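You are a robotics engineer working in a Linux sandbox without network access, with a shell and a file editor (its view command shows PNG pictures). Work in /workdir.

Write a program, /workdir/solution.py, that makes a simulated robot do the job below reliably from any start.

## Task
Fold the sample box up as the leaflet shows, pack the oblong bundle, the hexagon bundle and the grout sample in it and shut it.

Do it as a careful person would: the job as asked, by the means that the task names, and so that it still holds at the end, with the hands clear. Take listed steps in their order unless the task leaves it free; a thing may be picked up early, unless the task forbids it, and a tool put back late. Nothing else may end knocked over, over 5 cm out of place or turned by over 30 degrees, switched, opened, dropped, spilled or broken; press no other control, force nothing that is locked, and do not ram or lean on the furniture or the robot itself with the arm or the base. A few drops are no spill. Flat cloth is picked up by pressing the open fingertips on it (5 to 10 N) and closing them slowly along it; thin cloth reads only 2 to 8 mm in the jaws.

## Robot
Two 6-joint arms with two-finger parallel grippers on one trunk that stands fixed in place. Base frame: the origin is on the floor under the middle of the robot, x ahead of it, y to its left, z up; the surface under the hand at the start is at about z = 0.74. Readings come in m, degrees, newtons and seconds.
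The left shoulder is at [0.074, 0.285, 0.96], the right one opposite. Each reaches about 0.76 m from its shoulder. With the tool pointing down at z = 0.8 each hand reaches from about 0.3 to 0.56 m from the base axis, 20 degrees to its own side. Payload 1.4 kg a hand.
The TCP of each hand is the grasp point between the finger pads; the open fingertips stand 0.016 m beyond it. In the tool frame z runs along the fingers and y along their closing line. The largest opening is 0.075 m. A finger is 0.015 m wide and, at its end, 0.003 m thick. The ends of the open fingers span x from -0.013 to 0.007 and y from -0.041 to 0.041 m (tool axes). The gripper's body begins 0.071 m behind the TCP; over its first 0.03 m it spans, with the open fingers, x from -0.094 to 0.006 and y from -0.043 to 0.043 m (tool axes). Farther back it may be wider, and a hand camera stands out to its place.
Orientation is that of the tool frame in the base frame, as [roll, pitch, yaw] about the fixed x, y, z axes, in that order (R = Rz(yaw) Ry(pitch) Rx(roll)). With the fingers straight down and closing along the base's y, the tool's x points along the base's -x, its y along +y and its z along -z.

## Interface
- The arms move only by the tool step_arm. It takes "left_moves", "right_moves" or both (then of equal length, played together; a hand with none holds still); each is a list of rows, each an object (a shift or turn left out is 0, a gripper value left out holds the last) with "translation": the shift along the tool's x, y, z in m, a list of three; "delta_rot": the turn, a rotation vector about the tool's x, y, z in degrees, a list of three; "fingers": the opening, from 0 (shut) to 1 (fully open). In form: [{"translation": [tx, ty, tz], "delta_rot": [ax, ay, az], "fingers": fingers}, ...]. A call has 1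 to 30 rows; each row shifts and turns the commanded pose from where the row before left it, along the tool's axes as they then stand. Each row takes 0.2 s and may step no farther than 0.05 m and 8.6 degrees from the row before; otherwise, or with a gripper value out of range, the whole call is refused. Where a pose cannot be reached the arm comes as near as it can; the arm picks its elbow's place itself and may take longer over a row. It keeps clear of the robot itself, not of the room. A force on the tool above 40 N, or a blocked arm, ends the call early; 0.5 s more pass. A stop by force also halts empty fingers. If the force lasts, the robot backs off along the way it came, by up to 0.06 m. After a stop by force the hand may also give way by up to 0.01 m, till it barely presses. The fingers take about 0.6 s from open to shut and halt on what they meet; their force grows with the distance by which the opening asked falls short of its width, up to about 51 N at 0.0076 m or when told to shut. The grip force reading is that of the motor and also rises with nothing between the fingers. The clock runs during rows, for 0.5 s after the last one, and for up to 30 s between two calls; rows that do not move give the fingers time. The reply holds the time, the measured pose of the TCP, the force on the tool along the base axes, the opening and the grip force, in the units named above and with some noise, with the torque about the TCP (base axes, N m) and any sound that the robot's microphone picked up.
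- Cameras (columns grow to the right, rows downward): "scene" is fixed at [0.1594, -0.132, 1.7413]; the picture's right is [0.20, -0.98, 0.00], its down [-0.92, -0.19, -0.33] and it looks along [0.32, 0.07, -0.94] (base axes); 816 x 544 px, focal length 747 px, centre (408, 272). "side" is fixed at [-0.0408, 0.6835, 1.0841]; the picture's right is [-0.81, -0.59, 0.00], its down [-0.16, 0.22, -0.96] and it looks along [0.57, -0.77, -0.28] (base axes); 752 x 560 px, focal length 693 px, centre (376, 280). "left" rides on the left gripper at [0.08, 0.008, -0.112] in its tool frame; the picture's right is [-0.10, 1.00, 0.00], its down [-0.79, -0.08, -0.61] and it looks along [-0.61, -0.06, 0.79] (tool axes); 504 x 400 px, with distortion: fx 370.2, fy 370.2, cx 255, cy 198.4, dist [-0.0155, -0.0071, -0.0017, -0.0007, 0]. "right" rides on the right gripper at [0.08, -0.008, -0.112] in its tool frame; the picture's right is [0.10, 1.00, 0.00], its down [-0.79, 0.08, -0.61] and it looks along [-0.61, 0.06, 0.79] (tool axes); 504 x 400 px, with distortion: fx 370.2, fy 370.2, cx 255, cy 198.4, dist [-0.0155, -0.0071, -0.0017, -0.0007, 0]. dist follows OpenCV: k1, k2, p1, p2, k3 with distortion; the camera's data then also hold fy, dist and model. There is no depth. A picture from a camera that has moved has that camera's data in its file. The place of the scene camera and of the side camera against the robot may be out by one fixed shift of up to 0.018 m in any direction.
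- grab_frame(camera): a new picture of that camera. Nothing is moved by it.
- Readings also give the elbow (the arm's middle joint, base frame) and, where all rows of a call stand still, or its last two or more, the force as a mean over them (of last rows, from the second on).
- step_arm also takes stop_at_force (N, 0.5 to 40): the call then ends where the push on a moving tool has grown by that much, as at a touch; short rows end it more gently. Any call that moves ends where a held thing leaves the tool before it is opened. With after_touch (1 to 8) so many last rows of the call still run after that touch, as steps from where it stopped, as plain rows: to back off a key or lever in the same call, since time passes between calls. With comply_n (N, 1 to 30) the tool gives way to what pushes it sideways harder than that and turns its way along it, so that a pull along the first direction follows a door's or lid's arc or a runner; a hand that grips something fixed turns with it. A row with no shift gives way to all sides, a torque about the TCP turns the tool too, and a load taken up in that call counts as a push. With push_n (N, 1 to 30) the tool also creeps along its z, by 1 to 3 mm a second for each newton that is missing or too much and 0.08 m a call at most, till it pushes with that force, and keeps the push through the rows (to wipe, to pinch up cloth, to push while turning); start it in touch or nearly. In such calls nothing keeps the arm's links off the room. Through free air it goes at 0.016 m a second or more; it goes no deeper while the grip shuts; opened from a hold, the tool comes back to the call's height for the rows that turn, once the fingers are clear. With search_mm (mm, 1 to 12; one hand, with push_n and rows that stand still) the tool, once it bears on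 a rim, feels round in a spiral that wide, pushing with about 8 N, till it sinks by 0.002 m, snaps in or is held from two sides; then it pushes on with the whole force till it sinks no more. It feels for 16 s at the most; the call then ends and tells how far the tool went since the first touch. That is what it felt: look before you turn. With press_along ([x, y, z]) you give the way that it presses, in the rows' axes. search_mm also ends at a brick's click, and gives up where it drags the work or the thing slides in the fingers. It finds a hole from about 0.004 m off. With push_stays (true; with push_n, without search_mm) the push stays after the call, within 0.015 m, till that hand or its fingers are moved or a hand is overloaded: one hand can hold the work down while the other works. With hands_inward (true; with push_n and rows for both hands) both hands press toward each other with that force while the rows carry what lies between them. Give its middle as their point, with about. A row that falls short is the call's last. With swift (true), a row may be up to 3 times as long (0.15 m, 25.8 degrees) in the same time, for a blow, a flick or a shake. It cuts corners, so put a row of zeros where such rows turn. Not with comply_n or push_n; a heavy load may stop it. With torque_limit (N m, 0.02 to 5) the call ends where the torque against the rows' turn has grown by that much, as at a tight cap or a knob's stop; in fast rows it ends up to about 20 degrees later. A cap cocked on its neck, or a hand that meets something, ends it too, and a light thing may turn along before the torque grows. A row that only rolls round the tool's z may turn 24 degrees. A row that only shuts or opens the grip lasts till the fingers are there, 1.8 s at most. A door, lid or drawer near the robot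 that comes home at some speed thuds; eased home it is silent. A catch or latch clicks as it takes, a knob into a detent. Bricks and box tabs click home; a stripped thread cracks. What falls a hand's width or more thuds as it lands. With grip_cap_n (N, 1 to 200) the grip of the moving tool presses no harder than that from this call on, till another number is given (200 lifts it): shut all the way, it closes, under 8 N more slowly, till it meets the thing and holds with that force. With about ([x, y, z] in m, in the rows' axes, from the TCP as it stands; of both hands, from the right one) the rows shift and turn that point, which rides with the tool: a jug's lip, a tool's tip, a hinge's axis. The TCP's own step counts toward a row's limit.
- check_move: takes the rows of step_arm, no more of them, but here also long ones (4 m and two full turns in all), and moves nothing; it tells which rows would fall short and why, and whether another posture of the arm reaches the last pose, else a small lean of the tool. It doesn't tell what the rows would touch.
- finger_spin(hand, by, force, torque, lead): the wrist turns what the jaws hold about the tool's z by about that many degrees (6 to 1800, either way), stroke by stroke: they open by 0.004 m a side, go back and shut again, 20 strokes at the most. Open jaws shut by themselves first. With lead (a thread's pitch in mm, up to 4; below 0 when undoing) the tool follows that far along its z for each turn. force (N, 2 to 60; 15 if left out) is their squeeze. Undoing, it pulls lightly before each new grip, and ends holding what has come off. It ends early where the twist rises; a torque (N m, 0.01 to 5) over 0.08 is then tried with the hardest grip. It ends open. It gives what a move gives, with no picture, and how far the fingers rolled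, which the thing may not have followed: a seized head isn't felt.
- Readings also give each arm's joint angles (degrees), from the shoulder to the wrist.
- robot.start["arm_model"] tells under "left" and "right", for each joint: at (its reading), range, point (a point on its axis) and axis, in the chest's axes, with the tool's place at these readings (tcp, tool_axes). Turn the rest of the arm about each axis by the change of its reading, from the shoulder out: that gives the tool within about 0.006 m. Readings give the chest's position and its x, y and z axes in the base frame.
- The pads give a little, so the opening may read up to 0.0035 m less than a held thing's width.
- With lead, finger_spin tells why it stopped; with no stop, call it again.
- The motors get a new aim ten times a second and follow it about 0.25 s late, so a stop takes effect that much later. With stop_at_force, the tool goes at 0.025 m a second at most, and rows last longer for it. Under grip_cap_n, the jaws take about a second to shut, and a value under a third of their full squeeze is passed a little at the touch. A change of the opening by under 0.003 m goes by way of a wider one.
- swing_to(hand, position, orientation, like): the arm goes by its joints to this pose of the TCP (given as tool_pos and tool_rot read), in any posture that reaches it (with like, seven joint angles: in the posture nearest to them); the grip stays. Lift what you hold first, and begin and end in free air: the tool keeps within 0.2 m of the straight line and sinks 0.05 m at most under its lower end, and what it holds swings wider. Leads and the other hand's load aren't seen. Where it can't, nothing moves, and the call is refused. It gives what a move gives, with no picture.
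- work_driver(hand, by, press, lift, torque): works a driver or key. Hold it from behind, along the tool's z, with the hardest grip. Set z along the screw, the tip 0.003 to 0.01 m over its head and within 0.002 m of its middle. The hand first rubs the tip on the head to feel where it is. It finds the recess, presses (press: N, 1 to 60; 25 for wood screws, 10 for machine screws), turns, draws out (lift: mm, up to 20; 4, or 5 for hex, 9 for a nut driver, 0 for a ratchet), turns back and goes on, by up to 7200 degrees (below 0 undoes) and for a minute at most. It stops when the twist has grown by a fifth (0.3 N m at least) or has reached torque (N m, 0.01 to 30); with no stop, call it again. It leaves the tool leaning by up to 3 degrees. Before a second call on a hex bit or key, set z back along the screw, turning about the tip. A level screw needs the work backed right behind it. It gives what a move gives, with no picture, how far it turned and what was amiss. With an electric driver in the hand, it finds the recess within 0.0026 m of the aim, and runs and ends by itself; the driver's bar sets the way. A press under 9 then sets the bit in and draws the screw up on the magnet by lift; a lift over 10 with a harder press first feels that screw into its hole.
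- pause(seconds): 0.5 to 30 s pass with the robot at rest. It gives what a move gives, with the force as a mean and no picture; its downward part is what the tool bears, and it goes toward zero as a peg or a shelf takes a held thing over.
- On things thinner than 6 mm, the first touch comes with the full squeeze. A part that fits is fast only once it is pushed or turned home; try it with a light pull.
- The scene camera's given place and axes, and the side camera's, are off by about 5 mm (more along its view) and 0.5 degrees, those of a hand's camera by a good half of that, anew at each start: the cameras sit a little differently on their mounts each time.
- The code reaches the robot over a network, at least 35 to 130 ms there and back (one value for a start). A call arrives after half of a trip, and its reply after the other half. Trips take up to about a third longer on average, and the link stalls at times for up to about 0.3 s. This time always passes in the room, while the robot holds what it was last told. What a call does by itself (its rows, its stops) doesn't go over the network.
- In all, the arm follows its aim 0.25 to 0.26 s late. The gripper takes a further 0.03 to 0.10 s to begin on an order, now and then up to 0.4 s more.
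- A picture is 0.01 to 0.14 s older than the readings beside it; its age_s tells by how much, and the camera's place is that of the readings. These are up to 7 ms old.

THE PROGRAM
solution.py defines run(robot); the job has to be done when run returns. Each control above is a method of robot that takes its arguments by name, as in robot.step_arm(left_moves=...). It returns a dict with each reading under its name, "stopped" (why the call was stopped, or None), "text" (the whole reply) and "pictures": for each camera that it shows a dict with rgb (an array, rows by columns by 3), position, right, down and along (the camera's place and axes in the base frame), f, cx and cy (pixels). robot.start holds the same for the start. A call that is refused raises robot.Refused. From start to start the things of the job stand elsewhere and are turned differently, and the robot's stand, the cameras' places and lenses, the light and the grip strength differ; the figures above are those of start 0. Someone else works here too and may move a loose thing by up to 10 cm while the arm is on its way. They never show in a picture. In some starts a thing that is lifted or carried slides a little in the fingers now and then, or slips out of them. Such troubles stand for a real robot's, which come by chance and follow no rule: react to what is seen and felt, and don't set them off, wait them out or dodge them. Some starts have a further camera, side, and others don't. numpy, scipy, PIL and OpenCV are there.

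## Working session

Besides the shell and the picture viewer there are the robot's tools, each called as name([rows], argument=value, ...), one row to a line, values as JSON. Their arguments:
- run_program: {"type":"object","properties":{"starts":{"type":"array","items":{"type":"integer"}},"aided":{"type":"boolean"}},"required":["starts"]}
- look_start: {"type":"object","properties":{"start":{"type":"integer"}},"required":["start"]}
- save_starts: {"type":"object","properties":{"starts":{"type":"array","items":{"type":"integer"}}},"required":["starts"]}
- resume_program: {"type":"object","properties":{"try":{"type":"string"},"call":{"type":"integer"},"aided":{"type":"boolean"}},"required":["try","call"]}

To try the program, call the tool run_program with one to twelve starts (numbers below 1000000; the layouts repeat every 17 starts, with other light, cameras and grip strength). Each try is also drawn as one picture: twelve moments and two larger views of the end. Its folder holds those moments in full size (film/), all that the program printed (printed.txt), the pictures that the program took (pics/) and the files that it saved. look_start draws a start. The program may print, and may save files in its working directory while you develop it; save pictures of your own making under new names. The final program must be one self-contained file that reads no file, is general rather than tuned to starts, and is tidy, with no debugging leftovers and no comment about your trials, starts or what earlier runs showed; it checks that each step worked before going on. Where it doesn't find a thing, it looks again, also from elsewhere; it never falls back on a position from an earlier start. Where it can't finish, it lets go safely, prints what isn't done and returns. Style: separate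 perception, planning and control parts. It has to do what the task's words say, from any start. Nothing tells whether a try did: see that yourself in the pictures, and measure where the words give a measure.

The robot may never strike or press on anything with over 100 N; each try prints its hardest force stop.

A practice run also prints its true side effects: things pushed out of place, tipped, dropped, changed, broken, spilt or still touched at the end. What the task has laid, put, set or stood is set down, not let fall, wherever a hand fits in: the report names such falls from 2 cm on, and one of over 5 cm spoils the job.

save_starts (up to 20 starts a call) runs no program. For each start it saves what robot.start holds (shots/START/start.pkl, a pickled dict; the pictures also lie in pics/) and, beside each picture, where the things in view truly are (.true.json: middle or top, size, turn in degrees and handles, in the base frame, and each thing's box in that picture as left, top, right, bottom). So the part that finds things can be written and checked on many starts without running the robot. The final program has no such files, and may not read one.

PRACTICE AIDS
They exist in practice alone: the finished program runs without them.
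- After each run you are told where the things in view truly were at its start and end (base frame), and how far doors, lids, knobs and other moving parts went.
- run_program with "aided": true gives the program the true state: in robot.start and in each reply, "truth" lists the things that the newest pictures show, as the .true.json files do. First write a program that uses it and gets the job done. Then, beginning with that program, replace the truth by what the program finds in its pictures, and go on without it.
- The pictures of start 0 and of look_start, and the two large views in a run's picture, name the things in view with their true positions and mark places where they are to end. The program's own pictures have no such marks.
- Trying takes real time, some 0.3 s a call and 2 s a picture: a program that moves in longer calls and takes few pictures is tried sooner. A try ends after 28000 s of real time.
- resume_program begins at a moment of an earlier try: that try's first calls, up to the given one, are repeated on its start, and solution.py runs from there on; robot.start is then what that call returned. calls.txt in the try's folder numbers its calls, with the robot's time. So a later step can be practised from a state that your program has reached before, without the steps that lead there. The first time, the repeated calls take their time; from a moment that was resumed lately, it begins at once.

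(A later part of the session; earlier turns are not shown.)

```bash
cd /workdir/dev; wc -l *.py; cat job.py
```

```text
    20 an1.py
    42 an2.py
    17 an3.py
    13 calls.py
   195 ctl.py
    70 devh.py
    45 devj.py
    17 draw.py
    21 e1.py
    13 e10.py
    22 e11.py
    10 e12.py
    14 e13.py
     9 e14.py
    14 e15.py
    34 e16.py
    33 e17.py
    26 e18.py
    10 e19.py
    30 e2.py
    25 e3.py
    23 e4.py
    27 e5.py
    52 e6.py
    44 e7.py
    42 e8.py
    44 e9.py
    65 exp_base.py
    42 fake.py
    66 fing.py
    56 fit0.py
   528 job.py
   154 kin.py
    23 map1.py
    82 model.py
    10 mont.py
    20 off.py
   123 place.py
   731 plan.py
   372 see.py
    42 shape.py
    41 sim.py
    12 t1.py
    11 t2.py
    10 t3.py
    11 t4.py
    12 t5.py
    11 t6.py
     8 t7.py
     6 t8.py
    24 util.py
  3372 total


# ----------------------------------------------------------------------------- the job

class Trouble(Exception):
    """A piece of work went wrong; the hands are to back off before anything else is tried."""


class Failure(Exception):
    """The job can't be finished."""


def other(hand):
    return HANDS[hand == "left"]


class Job:
    def __init__(self, robot):
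        self.rig = Rig(robot)
        self.belief, self.random = self.rig.belief, np.random.default_rng(1)
        self.eye = np.array(robot.start["pictures"]["scene"]["position"])
        self.things, self.packed, self.loads, self.gripping = {}, {}, {}, set()
        self.table, self.leaflet, self.whim = None, None, 0

    def scene(self):
        box = self.belief.box()
        things = {**self.things, **{name: box @ frame for name, frame in self.packed.items()}}
        scene = Scene(self.belief.arms, self.eye, self.table, self.leaflet, things, box, self.belief.angles(), self.whim)
        return scene.but(loads=dict(self.loads))

    def ensure(self, what, done, act, tries=4):
        """Do a piece of work until it is seen to be done, going another way after each try that failed."""
        for self.whim in range(tries):
            try:
                if done():
                    return
                act()
            except Trouble as trouble:
                print("%s: %s" % (what, trouble))
                self.recover()
        if not done():
            raise Failure(what)

    def recover(self):
        for hand in list(self.loads):
            self.set_down(hand)
        for hand in sorted(HANDS, key=lambda h: -self.rig.tool(h)[2, 3]):
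            if self.rig.tool(hand)[2, 3] < TABLE + 0.2:
                self.back_off(hand)
        self.belief.loosen("box", [8, 8, 2])
        self.look(*HANDS)

    def set_down(self, hand):
        """Lower what a hand carries straight down till it stands, and let it go."""
        tool, load = self.rig.tool(hand), self.loads.pop(hand)
        balls = carried(tool[None], load)[0]
        down = raised(tool, TABLE - (balls[:, 2] - balls[:, 3]).min())
        self.rig.move(0.04, {"stop_at_force": 12}, **{hand: Step(down, -3 * Z)})
        self.back_off(hand)

    # -- looking

    def spot(self, view, name, around=None, reach=0.45, base=TABLE):
        """Find a thing in a view, near a place or anywhere; tells whether it was seen."""
        score, frame = find_thing(self.belief, view, name, np.array([0.5, -0.1, 0]) if around is None else around, reach, base)
        others = [np.linalg.norm((frame - known)[:2, 3]) for k, known in self.things.items() if k != name]
        self.trace_thing(view, name, score, frame)
        if score < 0.68 or min(others, default=1) < 0.04 or self.scene().on_table(frame[:3, 3]) < -0.01:
            return False
        if name in self.things:
            turned = rotvec(frame[:3, :3] @ self.things[name][:3, :3].T)[2]
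            frame[:3, :3] = turn(Z, 0 if name == "grout sample" else wrap(2 * turned) / 2) @ self.things[name][:3, :3]
        self.things[name] = frame
        return True

    def search(self, *names):
        """Look for things from above and, if need be, with a hand's camera from one place after another."""
        for target in (None, (0.45, -0.25), (0.35, -0.12), (0.58, -0.15), (0.4, -0.42), (0.55, 0.05), (0.35, 0.2)):
            missing = [name for name in names if name not in self.things and name not in self.packed]
            if not missing:
                return
            hand = "right" if target is None or target[1] < 0.1 else "left"
            if target is not None:
                balls = self.scene().balls(other(hand), self.rig.tool(other(hand))[None], OPEN)[0]
                watch = plan_watch(self.scene(), hand, self.belief.mount(hand), np.array([*target, TABLE]), self.rig.tool(hand), balls)
                if watch is None:
                    continue
                self.travel({hand: OPEN}, **{hand: watch})
            for view in map(self.rig.view, (hand, "scene")):
                missing = [name for name in missing if not self.spot(view, name)]
        if missing:
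            raise Trouble("the " + missing[0] + " is not to be seen")

    # -- moving

    def step(self, tool, force=NONE, width=None, at=(0, 0, TIP)):
        """A step given in the box frame."""
        box = self.belief.box()
        return Step(box @ tool, box[:3, :3] @ force, at, None if width is None else width / OPEN)

    def move(self, speed, options=None, **ways):
        stop = self.rig.move(speed, options, **ways)
        if stop:
            raise Trouble("a move was stopped: " + stop)

    def travel(self, widths, **goals):
        """Take the hands through free air to these poses in the base frame, with these openings."""
        now = {h: self.rig.tool(h) for h in HANDS}
        opened = {h: max(widths.get(h, 0), self.rig.hands[h].width) for h in HANDS}
        ways = next((ways for ways in plan_travel(self.scene(), now, goals, opened, self.random) if not self.rig.objects_to(ways)), None)
        if ways is None:
            raise Trouble("no free way")
        self.move(0.22, **{h: [Step(T, fingers=widths[h] / OPEN if h in widths else None) for T in way]
                           for h, way in ways.items()})
        for hand in goals:
            self.rig.learn_friction(hand)

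    def go_alone(self, option, width, target):
        """One hand goes to where its work begins; the other gets out of the way and watches."""
        idle, box = other(option.hand), self.belief.box()
        watch = plan_watch(self.scene(), idle, self.belief.mount(idle), apply(box, target), self.rig.tool(idle), option.balls)
        if watch is None:
            raise Trouble("no place for the idle hand")
        self.travel({option.hand: width}, **{option.hand: box @ option.keys[0], idle: watch})
        self.look(idle, option.hand)

    def back_off(self, *hands):
        """Ease off and rise straight up."""
        ways = {}
        for hand in hands:
            tool, width = self.rig.tool(hand), self.rig.hands[hand].width
            eased = Step(tool, fingers=min(width / OPEN + 0.3, 1) if hand in self.gripping else None)
            ways[hand] = [eased] * 3 + [Step(raised(tool, max(0.025, TABLE + HOVER - apply(tool, [0, 0, TIP])[2])))]
        self.gripping -= set(hands)
        self.rig.move(0.12, {"grip_cap_n": 200}, **ways)

    # -- folding

    def lift(self, crease):
        """Stand across the crease, nip the flat panel's cut edge and roll it up, so that a finger fits under it."""
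        fold, (cost, option) = FOLDS[crease], plan_lift(self.scene(), crease)
        self.report("lift " + crease, cost, option, None)
        if option is None:
            raise Trouble("no way to lift the " + crease)
        hand, level = option.hand, turn(np.cross(fold.outward, Z), 3) @ option.keys[1][:3, :3]
        inner = np.array([0, -np.sign(level[:, 1] @ fold.outward) * OPEN / 2, TIP])

        def stand(roll, width, press=0.0, up=0.0, asked=None, spread=0.0):
            tool = straddling(level, fold.outward, option.made_of + up * Z, roll, width)
            return self.step(tool, -press * Z, asked, inner * [1, width / OPEN * (1 - 2 * spread), 1])

        self.go_alone(option, OPEN, fold.edge)
        wanted = 2 if crease == "front" else 1
        for attempt in range(5):
            self.move(0.12, **{hand: stand(-3, OPEN, up=0.014)})
            if attempt % 2 == 0:
                self.look(hand)
                self.move(0.12, **{hand: stand(-3, OPEN, up=0.014)})
            self.rig.settle(hand)
            self.move(0.03, **{hand: [stand(-3, OPEN, up=-0.003), stand(-3, OPEN, NIP_PRESS, spread=0.2)]})
            self.gripping.add(hand)
            self.move(0.03, {"grip_cap_n": 16}, **{hand: [stand(-3, 0.069, NIP_PRESS, asked=0.048, spread=0.2)] * 6})
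            rolled = stand(fold.roll, 0.066, NIP_PRESS)
            self.move(0.1, **{hand: [rolled] * 3})
            self.check("rolled")
            if self.rig.hands[hand].width > 0.0495 and self.rig.hands[hand].squeeze > 2.5:
                self.rig.wait(3)
                wanted -= 1
            self.move(0.1, {"grip_cap_n": 200}, **{hand: [stand(fold.roll, 0.066, 10, asked=OPEN), stand(fold.roll, OPEN),
                                                           stand(10, OPEN, up=0.012 if wanted else 0.07)]})
            self.gripping.discard(hand)
            self.belief.loosen("box", [2, 2, 0.7])
            if not wanted:
                break
        else:
            self.back_off(hand)
        self.look(hand, other(hand))

    def take_hold(self, worker, holder, width=0.0, press=True):
        box = self.belief.box()
        self.travel({worker.hand: width, holder.hand: 0.0}, **{option.hand: box @ option.keys[0] for option in (worker, holder)})
        self.look(worker.hand, holder.hand)
        down = holder.keys[1]
        self.move(0.12, **{holder.hand: self.step(raised(down, 0.012)), worker.hand: self.step(worker.keys[0])})
        self.move(0.04, **{holder.hand: [self.step(raised(down, -0.003)), self.step(down, -HOLD_PRESS * Z)] if press else
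                           [self.step(down), self.step(holder.keys[2])]})

    def stroke(self, speed, worker, holder, steps, options=None):
        """The worker goes through these steps; the holder bears most of their sideways push."""
        ways = {worker.hand: steps}
        if holder:
            held = self.rig.hands[holder.hand].last
            ways[holder.hand] = [Step(held.tool, step.force * [-0.75, -0.75, 0] + held.force[2] * Z) for step in steps]
        for _ in range(4):
            stop = self.rig.move(speed, options, **ways)
            if not stop:
                return
            if "left the tool" not in stop and "force on the tool" not in stop:
                break
            ways = {hand: way[-1:] for hand, way in ways.items()}
        raise Trouble("a move was stopped: " + stop)

    def drive(self, worker, holder, steps, along, stride=0.012, most=13.0, extra=NONE):
        """Work along the steps stride by stride, adding to their force whatever keeps the hand on its way."""
        hand, along = worker.hand, self.belief.box()[:3, :3] @ along
        points = np.array([apply(step.tool, step.at) for step in steps])
        moves = np.diff(points, axis=0)
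        way = np.r_[0, np.cumsum(np.linalg.norm(moves, axis=1) + 1e-5)]
        goal, off, stays = 0.0, 0.0, 0
        for _ in range(int(2.5 * way[-1] / stride) + 6):
            goal = min(goal + max(stride - 1.5 * max(off - 0.003, 0), 0), way[-1])
            i = min(np.searchsorted(way, goal, "right") - 1, len(moves) - 1)
            step = steps[i].toward(steps[i + 1], (goal - way[i]) / (way[i + 1] - way[i]))
            step.force = step.force + extra
            if np.linalg.norm(step.force) > most:
                if goal > 0.85 * way[-1]:
                    break
                raise Trouble("the card does not give")
            self.stroke(0.06, worker, holder, [step])
            miss = self.rig.miss(hand, step.at)
            miss -= along * np.clip(miss @ along, -0.01, 0.01)
            off, stays = np.linalg.norm(miss), stays + (goal == way[-1])
            self.trace(goal, way[-1], off, step, hand)
            if stays and off < 0.002 + 0.001 * stays:
                break
            extra = extra + 0.7 * self.rig.hands[hand].force_for(miss * max(1 - 0.0015 / off, 0))
            aside = extra - unit(moves[i] + 1e-9) * (unit(moves[i] + 1e-9) @ extra)
            extra = extra - aside * max(1 - 2.5 / (np.linalg.norm(aside) + 1e-9), 0)
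        return self.rig.hands[hand].last, extra

    def come_beside(self, worker, holder, first, away):
        """Bring the worker down a little away from its first step, gently where the table is near."""
        outside = shifted(first.tool, self.belief.box()[:3, :3] @ away)
        self.stroke(0.12, worker, holder, [Step(raised(outside, 0.014))])
        self.stroke(0.03, worker, holder, [Step(outside)])
        self.check("outside")
        self.stroke(0.05, worker, holder, [first])

    def sweep(self, fold, worker, holder, now, over, seconds, most):
        """Push the panel round to this angle, keep it there a while, and ease it back. Tells the angles it is left at."""
        axes, place, start = worker.keys[1][None, :3, :3], np.array([worker.made_of]), now[fold.crease]
        depth = min(fold.depth, fold.corner(now, 0.0)[2] - 0.001)
        states = fold.states(now, over, int((over - start) / 9) + 2)
        steps = [self.step(tool_poses(axes, fold.tips(axes, state, place, depth))[0], fold.push(state, start, fold.ramp(axes)[0]))
                 for state in states]
        steps[0].force = self.belief.box()[:3, :3] @ (-2.0 * fold.outward - 0.5 * Z)
        self.come_beside(worker, holder, steps[0], 0.01 * fold.outward)
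        last, _ = self.drive(worker, holder, steps, fold.along, most=most)
        self.check("over")
        if seconds:
            self.rig.wait(seconds)
        rest = max(start, 0.58 * over - 7)
        eased = [i for i in range(len(states) - 2, -1, -1) if states[i + 1][fold.crease] > rest - 7]
        self.stroke(0.08, worker, holder, [Step(steps[i].tool, unit(steps[i].force + 1e-9) * np.linalg.norm(last.force) *
                                                0.8 * (i - eased[-1]) / len(eased)) for i in eased])
        return {**now, fold.crease: rest}

    def let_go(self, worker, holder):
        self.back_off(worker.hand)
        self.back_off(holder.hand)
        self.belief.loosen("box", [3, 3, 1])
        self.look(worker.hand, holder.hand)

    def fold(self, crease, over, seconds, most=11.5):
        fold = FOLDS[crease]
        self.arrange(crease, lambda scene: folding_cost(scene, crease, over), 2.0)
        for _ in range(2):
            if is_flat(self.belief.angles(), crease):
                self.lift(crease)
                self.whim += is_flat(self.belief.angles(), crease)
        now = self.belief.angles()
        if is_flat(now, crease):
            raise Trouble("its edge did not come up")
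        cost, worker, holder = plan_fold(self.scene(), crease, fold.states(now, over, 5))
        self.report(crease, cost, worker, holder)
        if worker is None:
            raise Trouble("no way to reach the " + crease)
        self.take_hold(worker, holder)
        if fold.corner(now, 0.0)[2] < fold.depth + 0.004 and over > 90:
            now = self.sweep(fold, worker, holder, now, 62, 0, most)
        self.sweep(fold, worker, holder, now, over, seconds, most)
        self.let_go(worker, holder)

    def turn_ear(self, ear):
        """Pinch an ear, turn it as far as the wrist goes, and leave its side upright."""
        self.arrange(ear, lambda scene: plan_ear(scene, ear)[0], 1.5)
        cost, worker, holder, lead, goal = plan_ear(self.scene(), ear)
        self.report(ear + " %d lead %d" % (goal, lead), cost, worker, holder)
        if worker is None:
            raise Trouble("no way to reach the " + ear)
        self.take_hold(worker, holder, ear_jaws(lead))
        (axes, spot), first = worker.made_of, self.belief.angle(ear) + lead
        self.shut_on(worker)
        held = lambda state, moment=0.0: self.step(pinching(axes, panel_frames(state)[ear], spot), moment * panel_frames(state)[ear][:3, 2])
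        self.stroke(0.12, worker, holder, [held(state, 1.0) for state in ear_states(ear, first, goal, 12)[1:]])
        self.check("turned")
        self.rig.wait(7)
        rest = {ear: 0.6 * goal - 1, PANELS[ear][0]: 90}
        self.stroke(0.12, worker, holder, [held({**rest, ear: (goal + rest[ear]) / 2}), held(rest)])
        self.check("back")
        self.open_off(worker.hand)
        self.let_go(worker, holder)

    def lift_lid(self):
        """Pinch the flap and lift the lid by it, till the back wall's crease stays bent."""
        self.arrange("lid", lambda scene: plan_lid_lift(scene)[0], 1.6)
        cost, worker, holder = plan_lid_lift(self.scene())
        self.report("lid lift", cost, worker, holder)
        if worker is None:
            raise Trouble("no way to lift the lid")
        self.take_hold(worker, holder, JAWS)
        (axes, spot), states = worker.made_of, lifting_states(self.belief.angles(), 9)
        self.shut_on(worker)
        steps = [self.step(pinching(axes, panel_frames(state)["flap"], spot), 1.2 * panel_frames(state)["lid"][:3, 2]) for state in states]
        self.stroke(0.1, worker, holder, steps[1:])
        self.check("lifted")
        self.rig.wait(2)
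        self.stroke(0.1, worker, holder, [Step(step.tool) for step in steps[-2:2:-1]])
        self.open_off(worker.hand)
        self.let_go(worker, holder)

    def shut(self):
        """Push the lid over and press it home."""
        self.arrange("shut", lambda scene: plan_shut(scene)[0], 1.2)
        fold, (cost, worker, holder) = FOLDS["back"], plan_shut(self.scene())
        self.report("shut", cost, worker, holder)
        if worker is None:
            raise Trouble("no way to shut the lid")
        self.take_hold(worker, holder, press=False)
        axes, place, now = worker.keys[1][None, :3, :3], np.array([worker.made_of]), self.belief.angles()
        steps = [self.step(tool_poses(axes, fold.tips(axes, state, place, fold.depth))[0], fold.push(state, now["back"], 90))
                 for state in shutting_states(now, 6)]
        self.come_beside(worker, holder, steps[0], 0.012 * fold.outward)
        last, _ = self.drive(worker, holder, steps, X, 0.015, 12)
        self.check("over")
        for press in (8, 16):
            self.stroke(0.05, worker, holder, [Step(steps[-1].tool, self.belief.box()[:3, :3] @ [0, -1.5, -press])] * 4)
            self.check("pressed")
        self.rig.wait(8)
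        self.let_go(worker, holder)

    def arrange(self, work, cost_of, good):
        """Slide the box to where this piece of work can be done, unless it can be done where it stands."""
        for _ in range(2):
            stand = plan_stand(self.scene(), work, cost_of, good)
            if stand is None:
                return
            goal = standing(stand)[0]
            for _ in range(3):
                if self.slide(goal) == 1:
                    break
            good += 1.5

    def slide(self, far_goal):
        """Take the box by a standing wall and slide it toward this pose; tells what share of the way one grip served for."""
        for share in (1, 0.6, 0.35):
            goal = blend(self.belief.box(), far_goal, share)
            cost, option = plan_slide(self.scene(), goal)
            if option is not None:
                break
        else:
            raise Trouble("no way to slide the box")
        self.report("slide %s %s" % (stand_of(goal) * [100, 100, 1], share), cost, option, None)
        self.go_alone(option, JAWS, option.keys[1][:3, 3])
        self.shut_on(option)
        box, hand = self.belief.box(), option.hand
        held = inv(box) @ self.rig.hands[hand].last.tool
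        self.move(0.08, **{hand: [blend(box, goal, share) @ held for share in np.linspace(0, 1, 9)[1:]]})
        self.belief.get("box")[:] += [*(1000 * (goal - box)[:2, 3]), rotvec(goal[:3, :3] @ box[:3, :3].T)[2]]
        self.open_off(hand)
        self.belief.loosen("box", [5, 5, 2])
        self.look(hand, other(hand))
        return share

    def shut_on(self, option):
        """Come down over a standing panel with the jaws ajar and shut them on it."""
        hand, (above, around, held) = option.hand, option.keys[:3]
        self.move(0.08, **{hand: [self.step(above), self.step(around)]})
        self.rig.settle(hand, within=0.002)
        self.gripping.add(hand)
        self.move(0.05, {"grip_cap_n": 30}, **{hand: [self.step(around, width=self.rig.hands[hand].width)] + [self.step(held, width=0.0)] * 4})
        self.check("pinched")

    def open_off(self, hand, back=0.04):
        last = self.rig.hands[hand].last
        opened = Step(last.tool, fingers=0.022 / OPEN)
        self.move(0.1, {"grip_cap_n": 200}, **{hand: [Step(last.tool), opened, opened, opened, Step(last.tool @ pose(p=-back * Z))]})
        self.gripping.discard(hand)

    def roll_front(self):
        """Press the inner wall over the ears, and nip it down against the front wall till its tabs click."""
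        self.arrange("roll", lambda scene: plan_roll(scene)[0], 1.0)
        cost, worker, holder = plan_roll(self.scene())
        self.report("roll", cost, worker, holder)
        if worker is None:
            raise Trouble("no way to reach the front wall")
        level, place = worker.made_of
        stations = roll_stations(level[None], np.array([place]), self.belief.angles())
        self.take_hold(worker, holder, stations[0][1])
        steps = [self.step(tools[0], force, width, (0, np.sign(level[1, 1]) * width / 2, TIP))
                 for tools, width, force, _ in stations]
        self.come_beside(worker, holder, steps[0], -0.014 * Y)
        self.watch = CHAIN + ("near", "far")
        self.drive(worker, holder, steps[:-2], X, 0.009, 20)
        self.watch = ()
        self.check("tucked")
        clicks, nipped = self.rig.clicks, steps[-1].tool
        self.gripping.add(worker.hand)
        self.stroke(0.06, worker, holder, [Step(nipped, -3 * Z, fingers=0.0105 / OPEN)] * 3)
        self.check("closed")
        if ROLL["rail"]:
            ridge = bearing(level[None], np.array([place]))[0]
            self.stroke(0.06, worker, holder, [self.step(raised(ridge, 0.008), -2 * Z, at=RAIL)])
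            self.check("above")
            for press in (16, 24, 30):
                if self.rig.clicks < clicks + 2:
                    self.stroke(0.04, worker, holder, [self.step(ridge, -press * Z, 0.0105, RAIL)] * 3)
                    self.check("borne")
                    self.stroke(0.04, worker, holder, [self.step(ridge, -press * Z, 0, RAIL)] * 3)
                    self.check("squeezed")
        else:
            for press in (3, 14):
                self.stroke(0.05, worker, holder, [Step(nipped, -press * Z, fingers=0)] * 3)
                self.check("squeezed")
        self.stroke(0.08, worker, holder, [Step(self.rig.hands[worker.hand].last.tool, fingers=0.03 / OPEN)] * 3)
        self.gripping.discard(worker.hand)
        self.let_go(worker, holder)

    # -- the loose things

    def carry(self, name, plan):
        """Pick a thing up and set it down as planned."""
        cost, pick, put = plan
        self.report("carry " + name, cost, None, None)
        if pick is None:
            raise Trouble("no way to carry it")
        hand, planned, size = pick.hand, self.things[name], ITEMS[name][1]
        pick.balls = np.vstack([pick.balls, put.balls])
        self.go_alone(pick, OPEN, NONE)
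        if not self.spot(self.rig.view(hand), name, planned[:3, 3], 0.06):
            del self.things[name]
            raise Trouble("it is not where it was")
        change = inv(planned) @ self.things[name]
        if np.linalg.norm(change[:2, 3]) > 0.022 or abs(rotvec(change[:3, :3])[2]) > 15:
            raise Trouble("it has been moved")
        tool = self.things.pop(name) @ pick.made_of
        self.move(0.12, **{hand: [drawn_back(tool), blend(drawn_back(tool), tool, 0.6)]})
        self.move(0.05, **{hand: tool})
        self.rig.settle(hand, within=0.002)
        self.gripping.add(hand)
        self.move(0.1, {"grip_cap_n": 200}, **{hand: [Step(tool, fingers=0.0)] * 5})
        self.check("taken")
        self.feel_thing(hand, size)
        self.loads[hand] = carried(inv(pick.made_of)[None], thing_balls(name))[0]
        self.move(0.1, **{hand: drawn_back(tool)})
        self.feel_thing(hand, size)
        self.travel({}, **{hand: self.belief.box() @ put.keys[0]})
        self.feel_thing(hand, size)
        self.look(hand, other(hand))
        self.move(0.1, **{hand: self.step(put.keys[0])})
        self.rig.settle(hand, within=0.002)
        self.move(0.06, **{hand: self.step(raised(put.keys[2], 0.012))})
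        self.rig.settle(hand, within=0.002)
        down = self.step(put.keys[2], -3 * Z)
        self.move(0.03, **{hand: [self.step(raised(put.keys[2], -0.002)), down]})
        self.check("put")
        ajar = Step(down.tool, fingers=(size + 0.01) / OPEN)
        self.move(0.08, **{hand: [ajar] * 4 + [self.step(raised(put.keys[2], HOVER))]})
        self.gripping.discard(hand)
        del self.loads[hand]
        self.things[name] = self.belief.box() @ put.made_of
        return hand

    def feel_thing(self, hand, size):
        if abs(self.rig.hands[hand].width - size + 0.001) > 0.0045:
            raise Trouble("it is not between the fingers")

    def in_the_way(self, name):
        return np.linalg.norm(self.things[name][:2, 3] - WORK_MIDDLE) < 0.35

    def clear_room(self):
        """Move the things that lie where the box is to be folded."""
        parked = set()

        def park():
            self.search(*ITEMS)
            plans = {name: plan_parking(self.scene(), name) for name in ITEMS if name not in parked and self.in_the_way(name)}
            name = min(plans, key=lambda name: plans[name][0], default=None)
            if name is None or plans[name][1] is None:
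                parked.update(ITEMS)
            else:
                self.carry(name, plans[name])
                parked.add(name)

        self.ensure("moving the samples aside", lambda: len(parked) == len(ITEMS), park, 9)

    def pack(self, name):
        self.search(name)
        plan = plan_packing(self.scene(), name)
        if plan[0] > 2.5:
            self.carry(name, plan_parking(self.scene(), name))
            self.arrange("pack", lambda scene: plan_packing(scene, name)[0], 1.5)
            plan = plan_packing(self.scene(), name)
        hand = self.carry(name, plan)
        self.spot(self.rig.view(hand), name, self.things[name][:3, 3], 0.04, TABLE + CARD)
        self.packed[name] = inv(self.belief.box()) @ self.things.pop(name)

    # -- the whole job

    def do_all(self):
        angle, sides = self.belief.angle, ("near", "far")
        self.clear_room()
        for side in sorted(sides, key=lambda side: folding_cost(self.scene(), side, 162)):
            self.ensure("the %s side" % side, lambda: angle(side) > 83.5, lambda: self.fold(side, 162, 10, 18), 5)
        for ear in [side + end for end in (" front ear", " back ear") for side in sides]:
            self.ensure("the " + ear, lambda: angle(ear) > 72, lambda: self.turn_ear(ear))
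        for ear in ("near front ear", "far front ear"):
            self.ensure("the " + ear, lambda: angle(ear) > 78, lambda: self.turn_ear(ear))
        self.ensure("the front wall", lambda: angle("front") > 25, lambda: self.fold("front", 72, 0))
        self.ensure("the inner wall", lambda: sum(map(angle, CHAIN)) > 255, self.roll_front, 3)
        for wing in ("far wing", "near wing"):
            self.ensure("the " + wing, lambda: angle(wing) > 88, lambda: self.fold(wing, 162, 8, 14))
        self.ensure("the flap", lambda: angle("flap") > 96, lambda: self.fold("flap", 172, 8, 16))
        self.ensure("the back wall", lambda: angle("back") > 8, self.lift_lid)
        self.ensure("the back wall", lambda: angle("back") > 38, lambda: self.fold("back", 92, 8))
        for name in ITEMS:
            self.ensure("packing the " + name, lambda: name in self.packed, lambda: self.pack(name), 5)
        self.ensure("shutting the lid", lambda: angle("back") > 84 and angle("lid") > 84, self.shut, 2)
```

```bash
cd /workdir/dev; cat ctl.py devh.py devj.py; cat ls.sh
```

```text
# ----------------------------------------------------------------------------- control

FRICTION_LAG = np.array([0.3, 0.8, 0.6, 0.6, 0.5, 0.5])


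def as_row(change, fingers):
    return {"translation": change[:3, 3].tolist(), "delta_rot": rotvec(change[:3, :3]).tolist(), "fingers": fingers}


class Step:
    """A true pose for the tool, the force it is to exert there (at a point given in tool axes) and its opening."""

    def __init__(self, tool, force=(0, 0, 0), at=(0, 0, TIP), fingers=None):
        self.tool, self.force, self.at, self.fingers = tool, np.array(force, float), np.array(at, float), fingers

    def rows_to(self, other, speed):
        way = np.linalg.norm(other.tool[:3, 3] - self.tool[:3, 3])
        angle = np.linalg.norm(rotvec(self.tool[:3, :3].T @ other.tool[:3, :3]))
        way = max(way, 0 if None in (self.fingers, other.fingers) else abs(self.fingers - other.fingers) * OPEN / 2)
        return max(way / (0.2 * speed), angle / min(8.0, 2.5 + 40 * speed), np.linalg.norm(other.force - self.force) / 5, 1)

    def toward(self, other, share):
        mix = lambda a, b: a + (b - a) * share
        fingers = other.fingers if None in (self.fingers, other.fingers) else mix(self.fingers, other.fingers)
        return Step(blend(self.tool, other.tool, share), mix(self.force, other.force), mix(self.at, other.at), fingers)


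class Hand:
    """One arm: turns true poses into commands, making up for its joints' offsets, friction and softness."""

    def __init__(self, name, arm, reading):
        self.name, self.arm = name, arm
        self.read(reading)
        self.command, self.aimed, self.way = self.reading, self.joints, np.zeros(6)
        self.lag = np.array([-FRICTION_LAG, FRICTION_LAG])
        self.trim = np.zeros(6)
        self.last, self.asked = None, 1.0

    def read(self, reply):
        angles = Rot.from_euler("xyz", reply[self.name + "_tool_rot"], degrees=True)
        self.reading = pose(angles.as_matrix(), reply[self.name + "_tool_pos"])
        self.joints = self.arm.inverse(self.reading)[0][0]
        self.width, self.squeeze = reply[self.name + "_width"], reply[self.name + "_finger_force"]
        self.force = np.array(reply[self.name + "_force"])

    def load(self, joints, step):
        """The joints' deflection (degrees) that exerts the step's force."""
        points, axes = self.arm.axes(joints)
        return np.cross(axes, apply(step.tool, step.at) - points) @ step.force / STIFFNESS

    def force_for(self, shift):
        """The force that would bend the arm so far at the last step's point."""
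        points, axes = self.arm.axes(self.joints)
        levers = np.cross(axes, apply(self.last.tool, self.last.at) - points)
        return np.linalg.solve(levers.T / np.degrees(STIFFNESS) @ levers + 0.0003 * np.eye(3), shift)

    def row(self, step, error):
        true = self.arm.inverse(step.tool)[0][0]
        joints = true - error
        change = joints - self.aimed
        self.way = np.clip(self.way + change / 0.15, -1, 1)
        self.trim *= np.exp(-np.abs(change) / 3)
        self.aimed, self.last = joints, step
        lead = self.lag[0] + (self.lag[1] - self.lag[0]) * (self.way + 1) / 2
        limits = self.arm.range
        goal = np.clip(joints + lead + self.trim + self.load(true, step), limits[:, 0] + 0.3, limits[:, 1] - 0.3)
        return self.arm.forward(goal)


class Rig:
    """The robot with what it believes: moves both arms along true poses and takes pictures."""

    def __init__(self, robot):
        self.robot, start = robot, robot.start
        chest = pose(np.array(start["chest axes"]).T, start["chest position"])
        self.hands = {h: Hand(h, Arm(start["arm_model"][h], chest), start) for h in HANDS}
        self.casts = {name: View(name, picture).cast() for name, picture in start["pictures"].items()}
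        mounts = {h: inv(self.hands[h].reading) @ View(h, start["pictures"][h]).given for h in HANDS}
        self.belief = Belief({h: self.hands[h].arm for h in HANDS}, mounts)
        self.clicks = 0

    def tool(self, name):
        hand = self.hands[name]
        return hand.arm.forward(hand.joints + self.belief.joint_error(name))

    def view(self, camera, picture=None):
        picture = picture or self.robot.grab_frame(camera=camera)["pictures"][camera]
        view = View(camera, picture, cast=self.casts[camera])
        if camera in HANDS:
            view.joints = self.hands[camera].arm.inverse(view.given @ inv(self.belief.mounts[camera]))[0][0]
        return view

    def _fill(self, ways, speed):
        """Steps at the rows' pace, blended between the given ones; a shorter way waits at its end."""
        before = {name: self.hands[name].last or Step(self.tool(name)) for name in ways}
        steps = {name: [] for name in ways}
        for k in range(max(map(len, ways.values()))):
            after = {name: way[min(k, len(way) - 1)] for name, way in ways.items()}
            count = int(np.ceil(max(before[name].rows_to(after[name], speed) for name in ways) - 1e-6))
            for name in ways:
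                steps[name] += [before[name].toward(after[name], (i + 1) / count) for i in range(count)]
            before = after
        return steps

    def move(self, speed=0.15, options=None, **ways):
        """Move one hand or both through their steps. Tells why the move was stopped, if it was."""
        steps = self._fill({name: [s if isinstance(s, Step) else Step(s) for s in (way if isinstance(way, list) else [way])]
                            for name, way in ways.items()}, speed)
        goals, before = {}, {name: self.hands[name].joints for name in steps}
        for name, way in steps.items():
            hand, error = self.hands[name], self.belief.joint_error(name)
            goals[name] = [(hand.row(step, error), step.fingers) for step in way]
        stop = self._send(goals, options or {})
        for name in steps:
            self.belief.arm_moved(name, float(np.exp(-np.abs(self.hands[name].joints - before[name]).max() / 40)))
        return stop

    def _send(self, goals, options):
        rows = {name: [] for name in goals}
        for goal in zip(*goals.values()):
            deltas = [inv(self.hands[name].command) @ T for name, (T, _) in zip(goals, goal)]
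            parts = int(max(max(np.linalg.norm(D[:3, 3]) / 0.049, np.linalg.norm(rotvec(D[:3, :3])) / 8.5) for D in deltas)) + 1
            for name, (T, fingers) in zip(goals, goal):
                hand = self.hands[name]
                origin = hand.command
                if fingers is not None and (abs(fingers - hand.asked) * OPEN > 0.0031 or fingers in (0, 1)):
                    hand.asked = float(0 if fingers < 0.042 else 1 if fingers > 0.958 else fingers)
                for i in range(parts):
                    target = blend(origin, T, (i + 1) / parts)
                    D, hand.command = inv(hand.command) @ target, target
                    rows[name].append(as_row(D, hand.asked))
        for first in range(0, len(next(iter(rows.values()))), 30):
            reply = self.robot.step_arm(**{n + "_moves": r[first:first + 30] for n, r in rows.items()}, **options)
            self.note(reply)
            if reply["stopped"] or "out of reach" in reply["text"]:
                for name in goals:
                    self.forget_command(name)
                return reply["stopped"] or "out of reach"
        return None

    def objects_to(self, ways):
        """Whether the robot would cut these ways short to keep clear of itself."""
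        rows = {}
        for name, way in ways.items():
            hand, picks = self.hands[name], np.unique(np.linspace(0, len(way) - 1, 28).astype(int))
            joints = hand.arm.inverse(np.array(way)[picks])[0] - self.belief.joint_error(name)
            poses = [hand.command] + [hand.arm.forward(q) for q in joints]
            rows[name + "_moves"] = [as_row(inv(A) @ B, hand.asked) for A, B in zip(poses, poses[1:])]
        try:
            return "fall short" in self.robot.check_move(**rows)["text"]
        except self.robot.Refused:
            return True

    def wait(self, seconds):
        self.note(self.robot.pause(seconds=seconds))

    def note(self, reply):
        self.clicks += sum(line.count("click") for line in reply["text"].splitlines() if line.startswith("heard"))
        for hand in self.hands.values():
            hand.read(reply)

    def forget_command(self, name):
        hand = self.hands[name]
        hand.command, hand.aimed, hand.way, hand.last = hand.reading, hand.joints, np.zeros(6), Step(self.tool(name))
        hand.trim = np.zeros(6)

    def learn_friction(self, name):
        """After a free move: what each joint still lacks tells its friction in the direction it came from."""
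        hand = self.hands[name]
        lack = np.clip(hand.aimed - hand.joints + hand.trim, -0.6, 0.6)
        hand.lag += 0.3 * lack * np.array([hand.way < -0.99, hand.way > 0.99])
        hand.trim -= 0.3 * lack * (np.abs(hand.way) > 0.99)

    def miss(self, name, point=(0, 0, TIP)):
        return apply(self.hands[name].last.tool, point) - apply(self.tool(name), point)

    def settle(self, *names, within=0.0015, tries=3):
        """Nudge the joints that rest off their aim until the fingertips are where they were sent."""
        for _ in range(tries):
            goals = {}
            for name in names:
                if np.linalg.norm(self.miss(name)) > within:
                    hand, error = self.hands[name], self.belief.joint_error(name)
                    hand.row(hand.last, error)
                    lack = hand.aimed - hand.joints
                    lack = np.clip(lack, -1, 1) * (np.abs(lack) > 0.08)
                    same = np.sign(lack) * hand.way > 0.5
                    hand.trim += np.where(same, lack, 0.3 * lack)
                    hand.way = np.where(same | (lack == 0), hand.way, np.clip(hand.way + 1.4 * np.sign(lack), -1, 1))
                    goals[name] = [(hand.row(hand.last, error), None)]
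            if not goals:
                return
            self._send(goals, {})

import pickle, time
np.set_printoptions(precision=1,suppress=True,linewidth=200)
LOG=open('log.txt','w',buffering=1)
def print(*a): LOG.write(' '.join(map(str,a))+'\n')
TN={'front wall':'front','wall top':'top','inner wall':'inner','back wall':'back','lid flap':'flap','lid':'lid'}
for a,b in(('left','near'),('right','far')): TN.update({a+' side':b,a+' front ear':b+' front ear',a+' back ear':b+' back ear',a+' lid wing':b+' wing'})
CALLS=open('calls.pkl','wb')
class Spy:
    """dev wrapper: counts calls, keeps truth and a record"""
    def __init__(s,robot):
        s.robot=robot;s.start=robot.start;s.Refused=robot.Refused;s.n=0;s.T={};s.fresh={};s.r=robot.start;s.note(robot.start);s.rig=None;s.pics=0
    def note(s,r):
        s.fresh={}
        for t in r.get('truth') or []:
            n=t['name'].replace('sample box ','');s.T[TN.get(n,n)]=t;s.fresh[TN.get(n,n)]=t
    def __getattr__(s,k):
        def f(**kw):
            r=getattr(s.robot,k)(**kw);s.n+=1
            if r.get('pictures'): s.note(r)
            if 'time_s' in r: s.r=r;pickle.dump((s.n,k,kw,{a:b for a,b in r.items() if a not in('pictures','text')}),CALLS);CALLS.flush()
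            known=('time_s','tool_pos','tool_rot','force','torque','width','joint','elbow','chest','taken','stops so far','hardest press')
            extra=[l for l in r['text'].split('\n') if not any(k in l.split(':')[0] for k in known)]
            if k=='check_move' and 'fall short' not in r['text']: extra=[]
            if extra or r.get('stopped'): print('  >>',s.n,extra)
            return r
        return f
def status(rig,tag='',*hands):
    B=inv(rig.belief.box())
    for h in hands or HANDS:
        H=rig.hands[h]
        if H.last is None: continue
        print(f"{rig.robot.n} t={rig.robot.r['time_s']} {tag} {h[0]} tip",1000*apply(B@rig.tool(h),[0,0,TIP]),'miss',1000*B[:3,:3]@rig.miss(h),'dq',H.aimed-H.joints,'F',B[:3,:3]@H.force,'w %.1f'%(1000*H.width))
def overlay(belief,view,hidden=None):
    im=view.rgb.copy();o=Outline(belief,view,belief.mean,hidden)
    for p,r in zip(o.pixels,o.rim): cv2.circle(im,tuple(np.round(p).astype(int).tolist()),0,(255,0,0) if r else (0,255,0),-1)
    return im
def record(rig,view,before,ok,hidden=None):
    spy=rig.robot;b=rig.belief
    pickle.dump(dict(view={k:v for k,v in view.__dict__.items() if k in('name','joints','rgb','given','f','centre','focal','dist','size')},before=before,after=(b.mean,b.cov),truth=spy.fresh,hands={h:(H.joints,H.width,H.way) for h,H in rig.hands.items()},mounts=b.mounts),open(f'v{spy.n:03d}_{view.name}.pkl','wb'))
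    cv2.imwrite(f'o{spy.n:03d}_{view.name}.jpg',overlay(b,view,hidden)[...,::-1],[cv2.IMWRITE_JPEG_QUALITY,92])
    t=spy.fresh.get('sample box')
    ang=' '.join(f"{''.join(w[0] for w in c.split()) if ' ' in c else c}={b.angle(c):.0f}"+(f"/{spy.fresh[c]['now']:.0f}" if c in spy.fresh else '') for c in CREASES if abs(b.angle(c))>1.5 or abs(spy.fresh.get(c,{}).get('now',0))>1.5)
    print(spy.n,'LOOK',view.name,'ok' if ok else 'NO',b.get('box'),(t['centre'][:2],t['yaw'],t['tilt']) if t else '',ang)
def look(rig,*cams,cheat=True):
    for c in cams:
        v=rig.view(c);b=rig.belief
        if cheat:
            for k,t in rig.robot.fresh.items():
                if k in CREASES: b.reset(k,t['now'],0.3)
        before=(b.mean.copy(),b.cov.copy());ok=fit_box(b,v);record(rig,v,before,ok)
def lean(az,tilt):
    a,t=np.radians(az),np.radians(tilt)
    return np.array([-np.cos(a)*np.sin(t),-np.sin(a)*np.sin(t),-np.cos(t)])
def tipat(rig,p,along,xh,tip=(0,0,TIP)):
    B=rig.belief.box();R=B[:3,:3]@aim(along,xh)
    return pose(R,apply(B,p)-R@tip)
def begin(robot):
    rig=Rig(Spy(robot));b=rig.belief
    v=rig.view('scene',robot.start['pictures']['scene'])
    at,sc=find_blank(b,v);print('blank',at,sc);b.reset('box',at,[15,15,2]);print(fit_box(b,v),b.get('box'))
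    for h in HANDS:
        v=rig.view(h,robot.start['pictures'][h]);print('fingers',fit_fingers(b,v,OPEN),b.get(h+' mount'));before=(b.mean.copy(),b.cov.copy());record(rig,v,before,fit_box(b,v))
    return rig

def tips(rig,h):
    T=inv(rig.belief.box())@rig.tool(h);w=rig.hands[h].width
    print('     tips',1000*apply(T,[0,w/2,TIP]),1000*apply(T,[0,-w/2,TIP]),'roll %.1f pitch %.1f'%tuple(np.degrees(np.arcsin(T[2,[1,0]]))),'err',rig.belief.joint_error(h),'grip',rig.robot.r[h+'_finger_force'])
def close(rig,h,*more):
    b=rig.belief;b.loosen(h+' play',0.5);b.loosen('box',[1,1,.3]);look(rig,h,*more);tips(rig,h)

def say(o):
    if o is None: return '-'
    R=o.keys[1][:3,:3];return f"{o.hand[0]} c={o.cost:.2f} at={np.round(np.array(o.made_of[1] if isinstance(o.made_of,tuple) else o.made_of)*1000)} tilt={tilt_of(R):.0f} az={np.degrees(np.arctan2(-R[1,2],-R[0,2])):.0f} x={np.degrees(np.arctan2(R[1,0],R[0,0])):.0f}"
import os,glob
short=lambda c:''.join(w[0] for w in c.split()) if ' ' in c else c
class Dev(Job):
    def __init__(s,robot):
        spy=Spy(robot);Job.__init__(s,spy);s.spy=spy;s.begin()
    def begin(s):
        rig,b=s.rig,s.belief;V=[rig.view(c,s.spy.start['pictures'][c]) for c in('scene','left','right')]
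        sc,at=find_blank(b,V[0]);b.reset('box',stand_of(at)*[1000,1000,1],[15,15,2]);fit_box(b,V[0])
        for v in V[1:]: fit_fingers(b,v,OPEN);fit_box(b,v)
        s.table,s.leaflet=find_site(b,V)[:2]
    def look(s,*c): look(s.rig,*c)
    def trace_thing(s,v,n,q,F):
        t=s.spy.fresh.get(n);print('  SPOT',v.name,n[0],'%.2f'%q,(1000*F[:2,3]).round(),t and ((1000*(F[:2,3]-t['centre'][:2])).round(),round(wrap(2*(rotvec(F[:3,:3])[2]-t['yaw']))/2)))
    quiet=('down','nipped','held','outside')
    def check(s,tag):
        if tag in s.quiet: return
        T={}
        if tag not in('rolled','pinched','taken','back','capped'):
            for h in HANDS: s.rig.view(h);T.update(s.spy.fresh)
        print('  CHECK',s.spy.n,tag,' '.join(f"{short(k)}={t['now']:.0f}" for k,t in sorted(T.items()) if k in CREASES and abs(t['now']-s.belief.angle(k))>2),s.rig.clicks,*(f'{h[0]}: w={1000*s.rig.hands[h].width:.1f} miss={(1000*s.belief.box()[:3,:3].T@s.rig.miss(h)).round()}' for h in HANDS if s.rig.hands[h].last and s.rig.tool(h)[2,3]<TABLE+.1))
    watch=()
    def trace(s,goal,end,lag,step,h):
        if not s.watch: return
        R=s.belief.box()[:3,:3].T;n=s.spy.n;T={}
        for c in (h,other(h)):
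            if all(k in T for k in s.watch): break
            s.rig.view(c);T.update(s.spy.fresh)
        I=lambda v:' '.join('%.0f'%x for x in v)
        print(f'   {n} {goal*1000:.0f}/{end*1000:.0f} at',I(1000*apply(inv(s.belief.box())@s.rig.tool(h),step.at)),'FF',R@step.force,'miss',I(1000*R@s.rig.miss(h,step.at)),'w%.0f'%(1000*s.rig.hands[h].width),'|',I(T.get(k,{}).get('now',np.nan) for k in s.watch))
    def report(s,c,cost,w,h): print('PLAN',s.spy.n,c,'%.2f'%cost,say(w),'|',say(h))
    def ensure(s,what,*a):
        s.watch=('back','lid','flap','near wing','far wing') if 'shut' in what else ()
        try: Job.ensure(s,what,*a)
        finally:
            s.look('scene');print('DONE',what,s.spy.n,'t=%d'%s.spy.r['time_s'],' '.join('%s=%d'%(short(k),v) for k,v in s.belief.angles().items() if abs(v)>2))
def run(robot):
    k=int(os.getcwd().split('start')[-1]) if 'start' in os.getcwd() else 0
    ROLL.update(rail=k//17%3!=1,near=0.03 if k//17%3==2 else 0.019);print('VARIANT',ROLL)
    j=Dev(robot)
    try: j.do_all()
    except Failure as e: print('FAILURE',e)
#!/bin/bash
/workdir/dev/lg.sh $1 $2 | grep -v -e SPOT -e ' pinched' -e ' turned' -e '[0-9] back ' -e taken -e ' put ' -e 'a move was stopped' -e 'P [0-9]* carry'
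```

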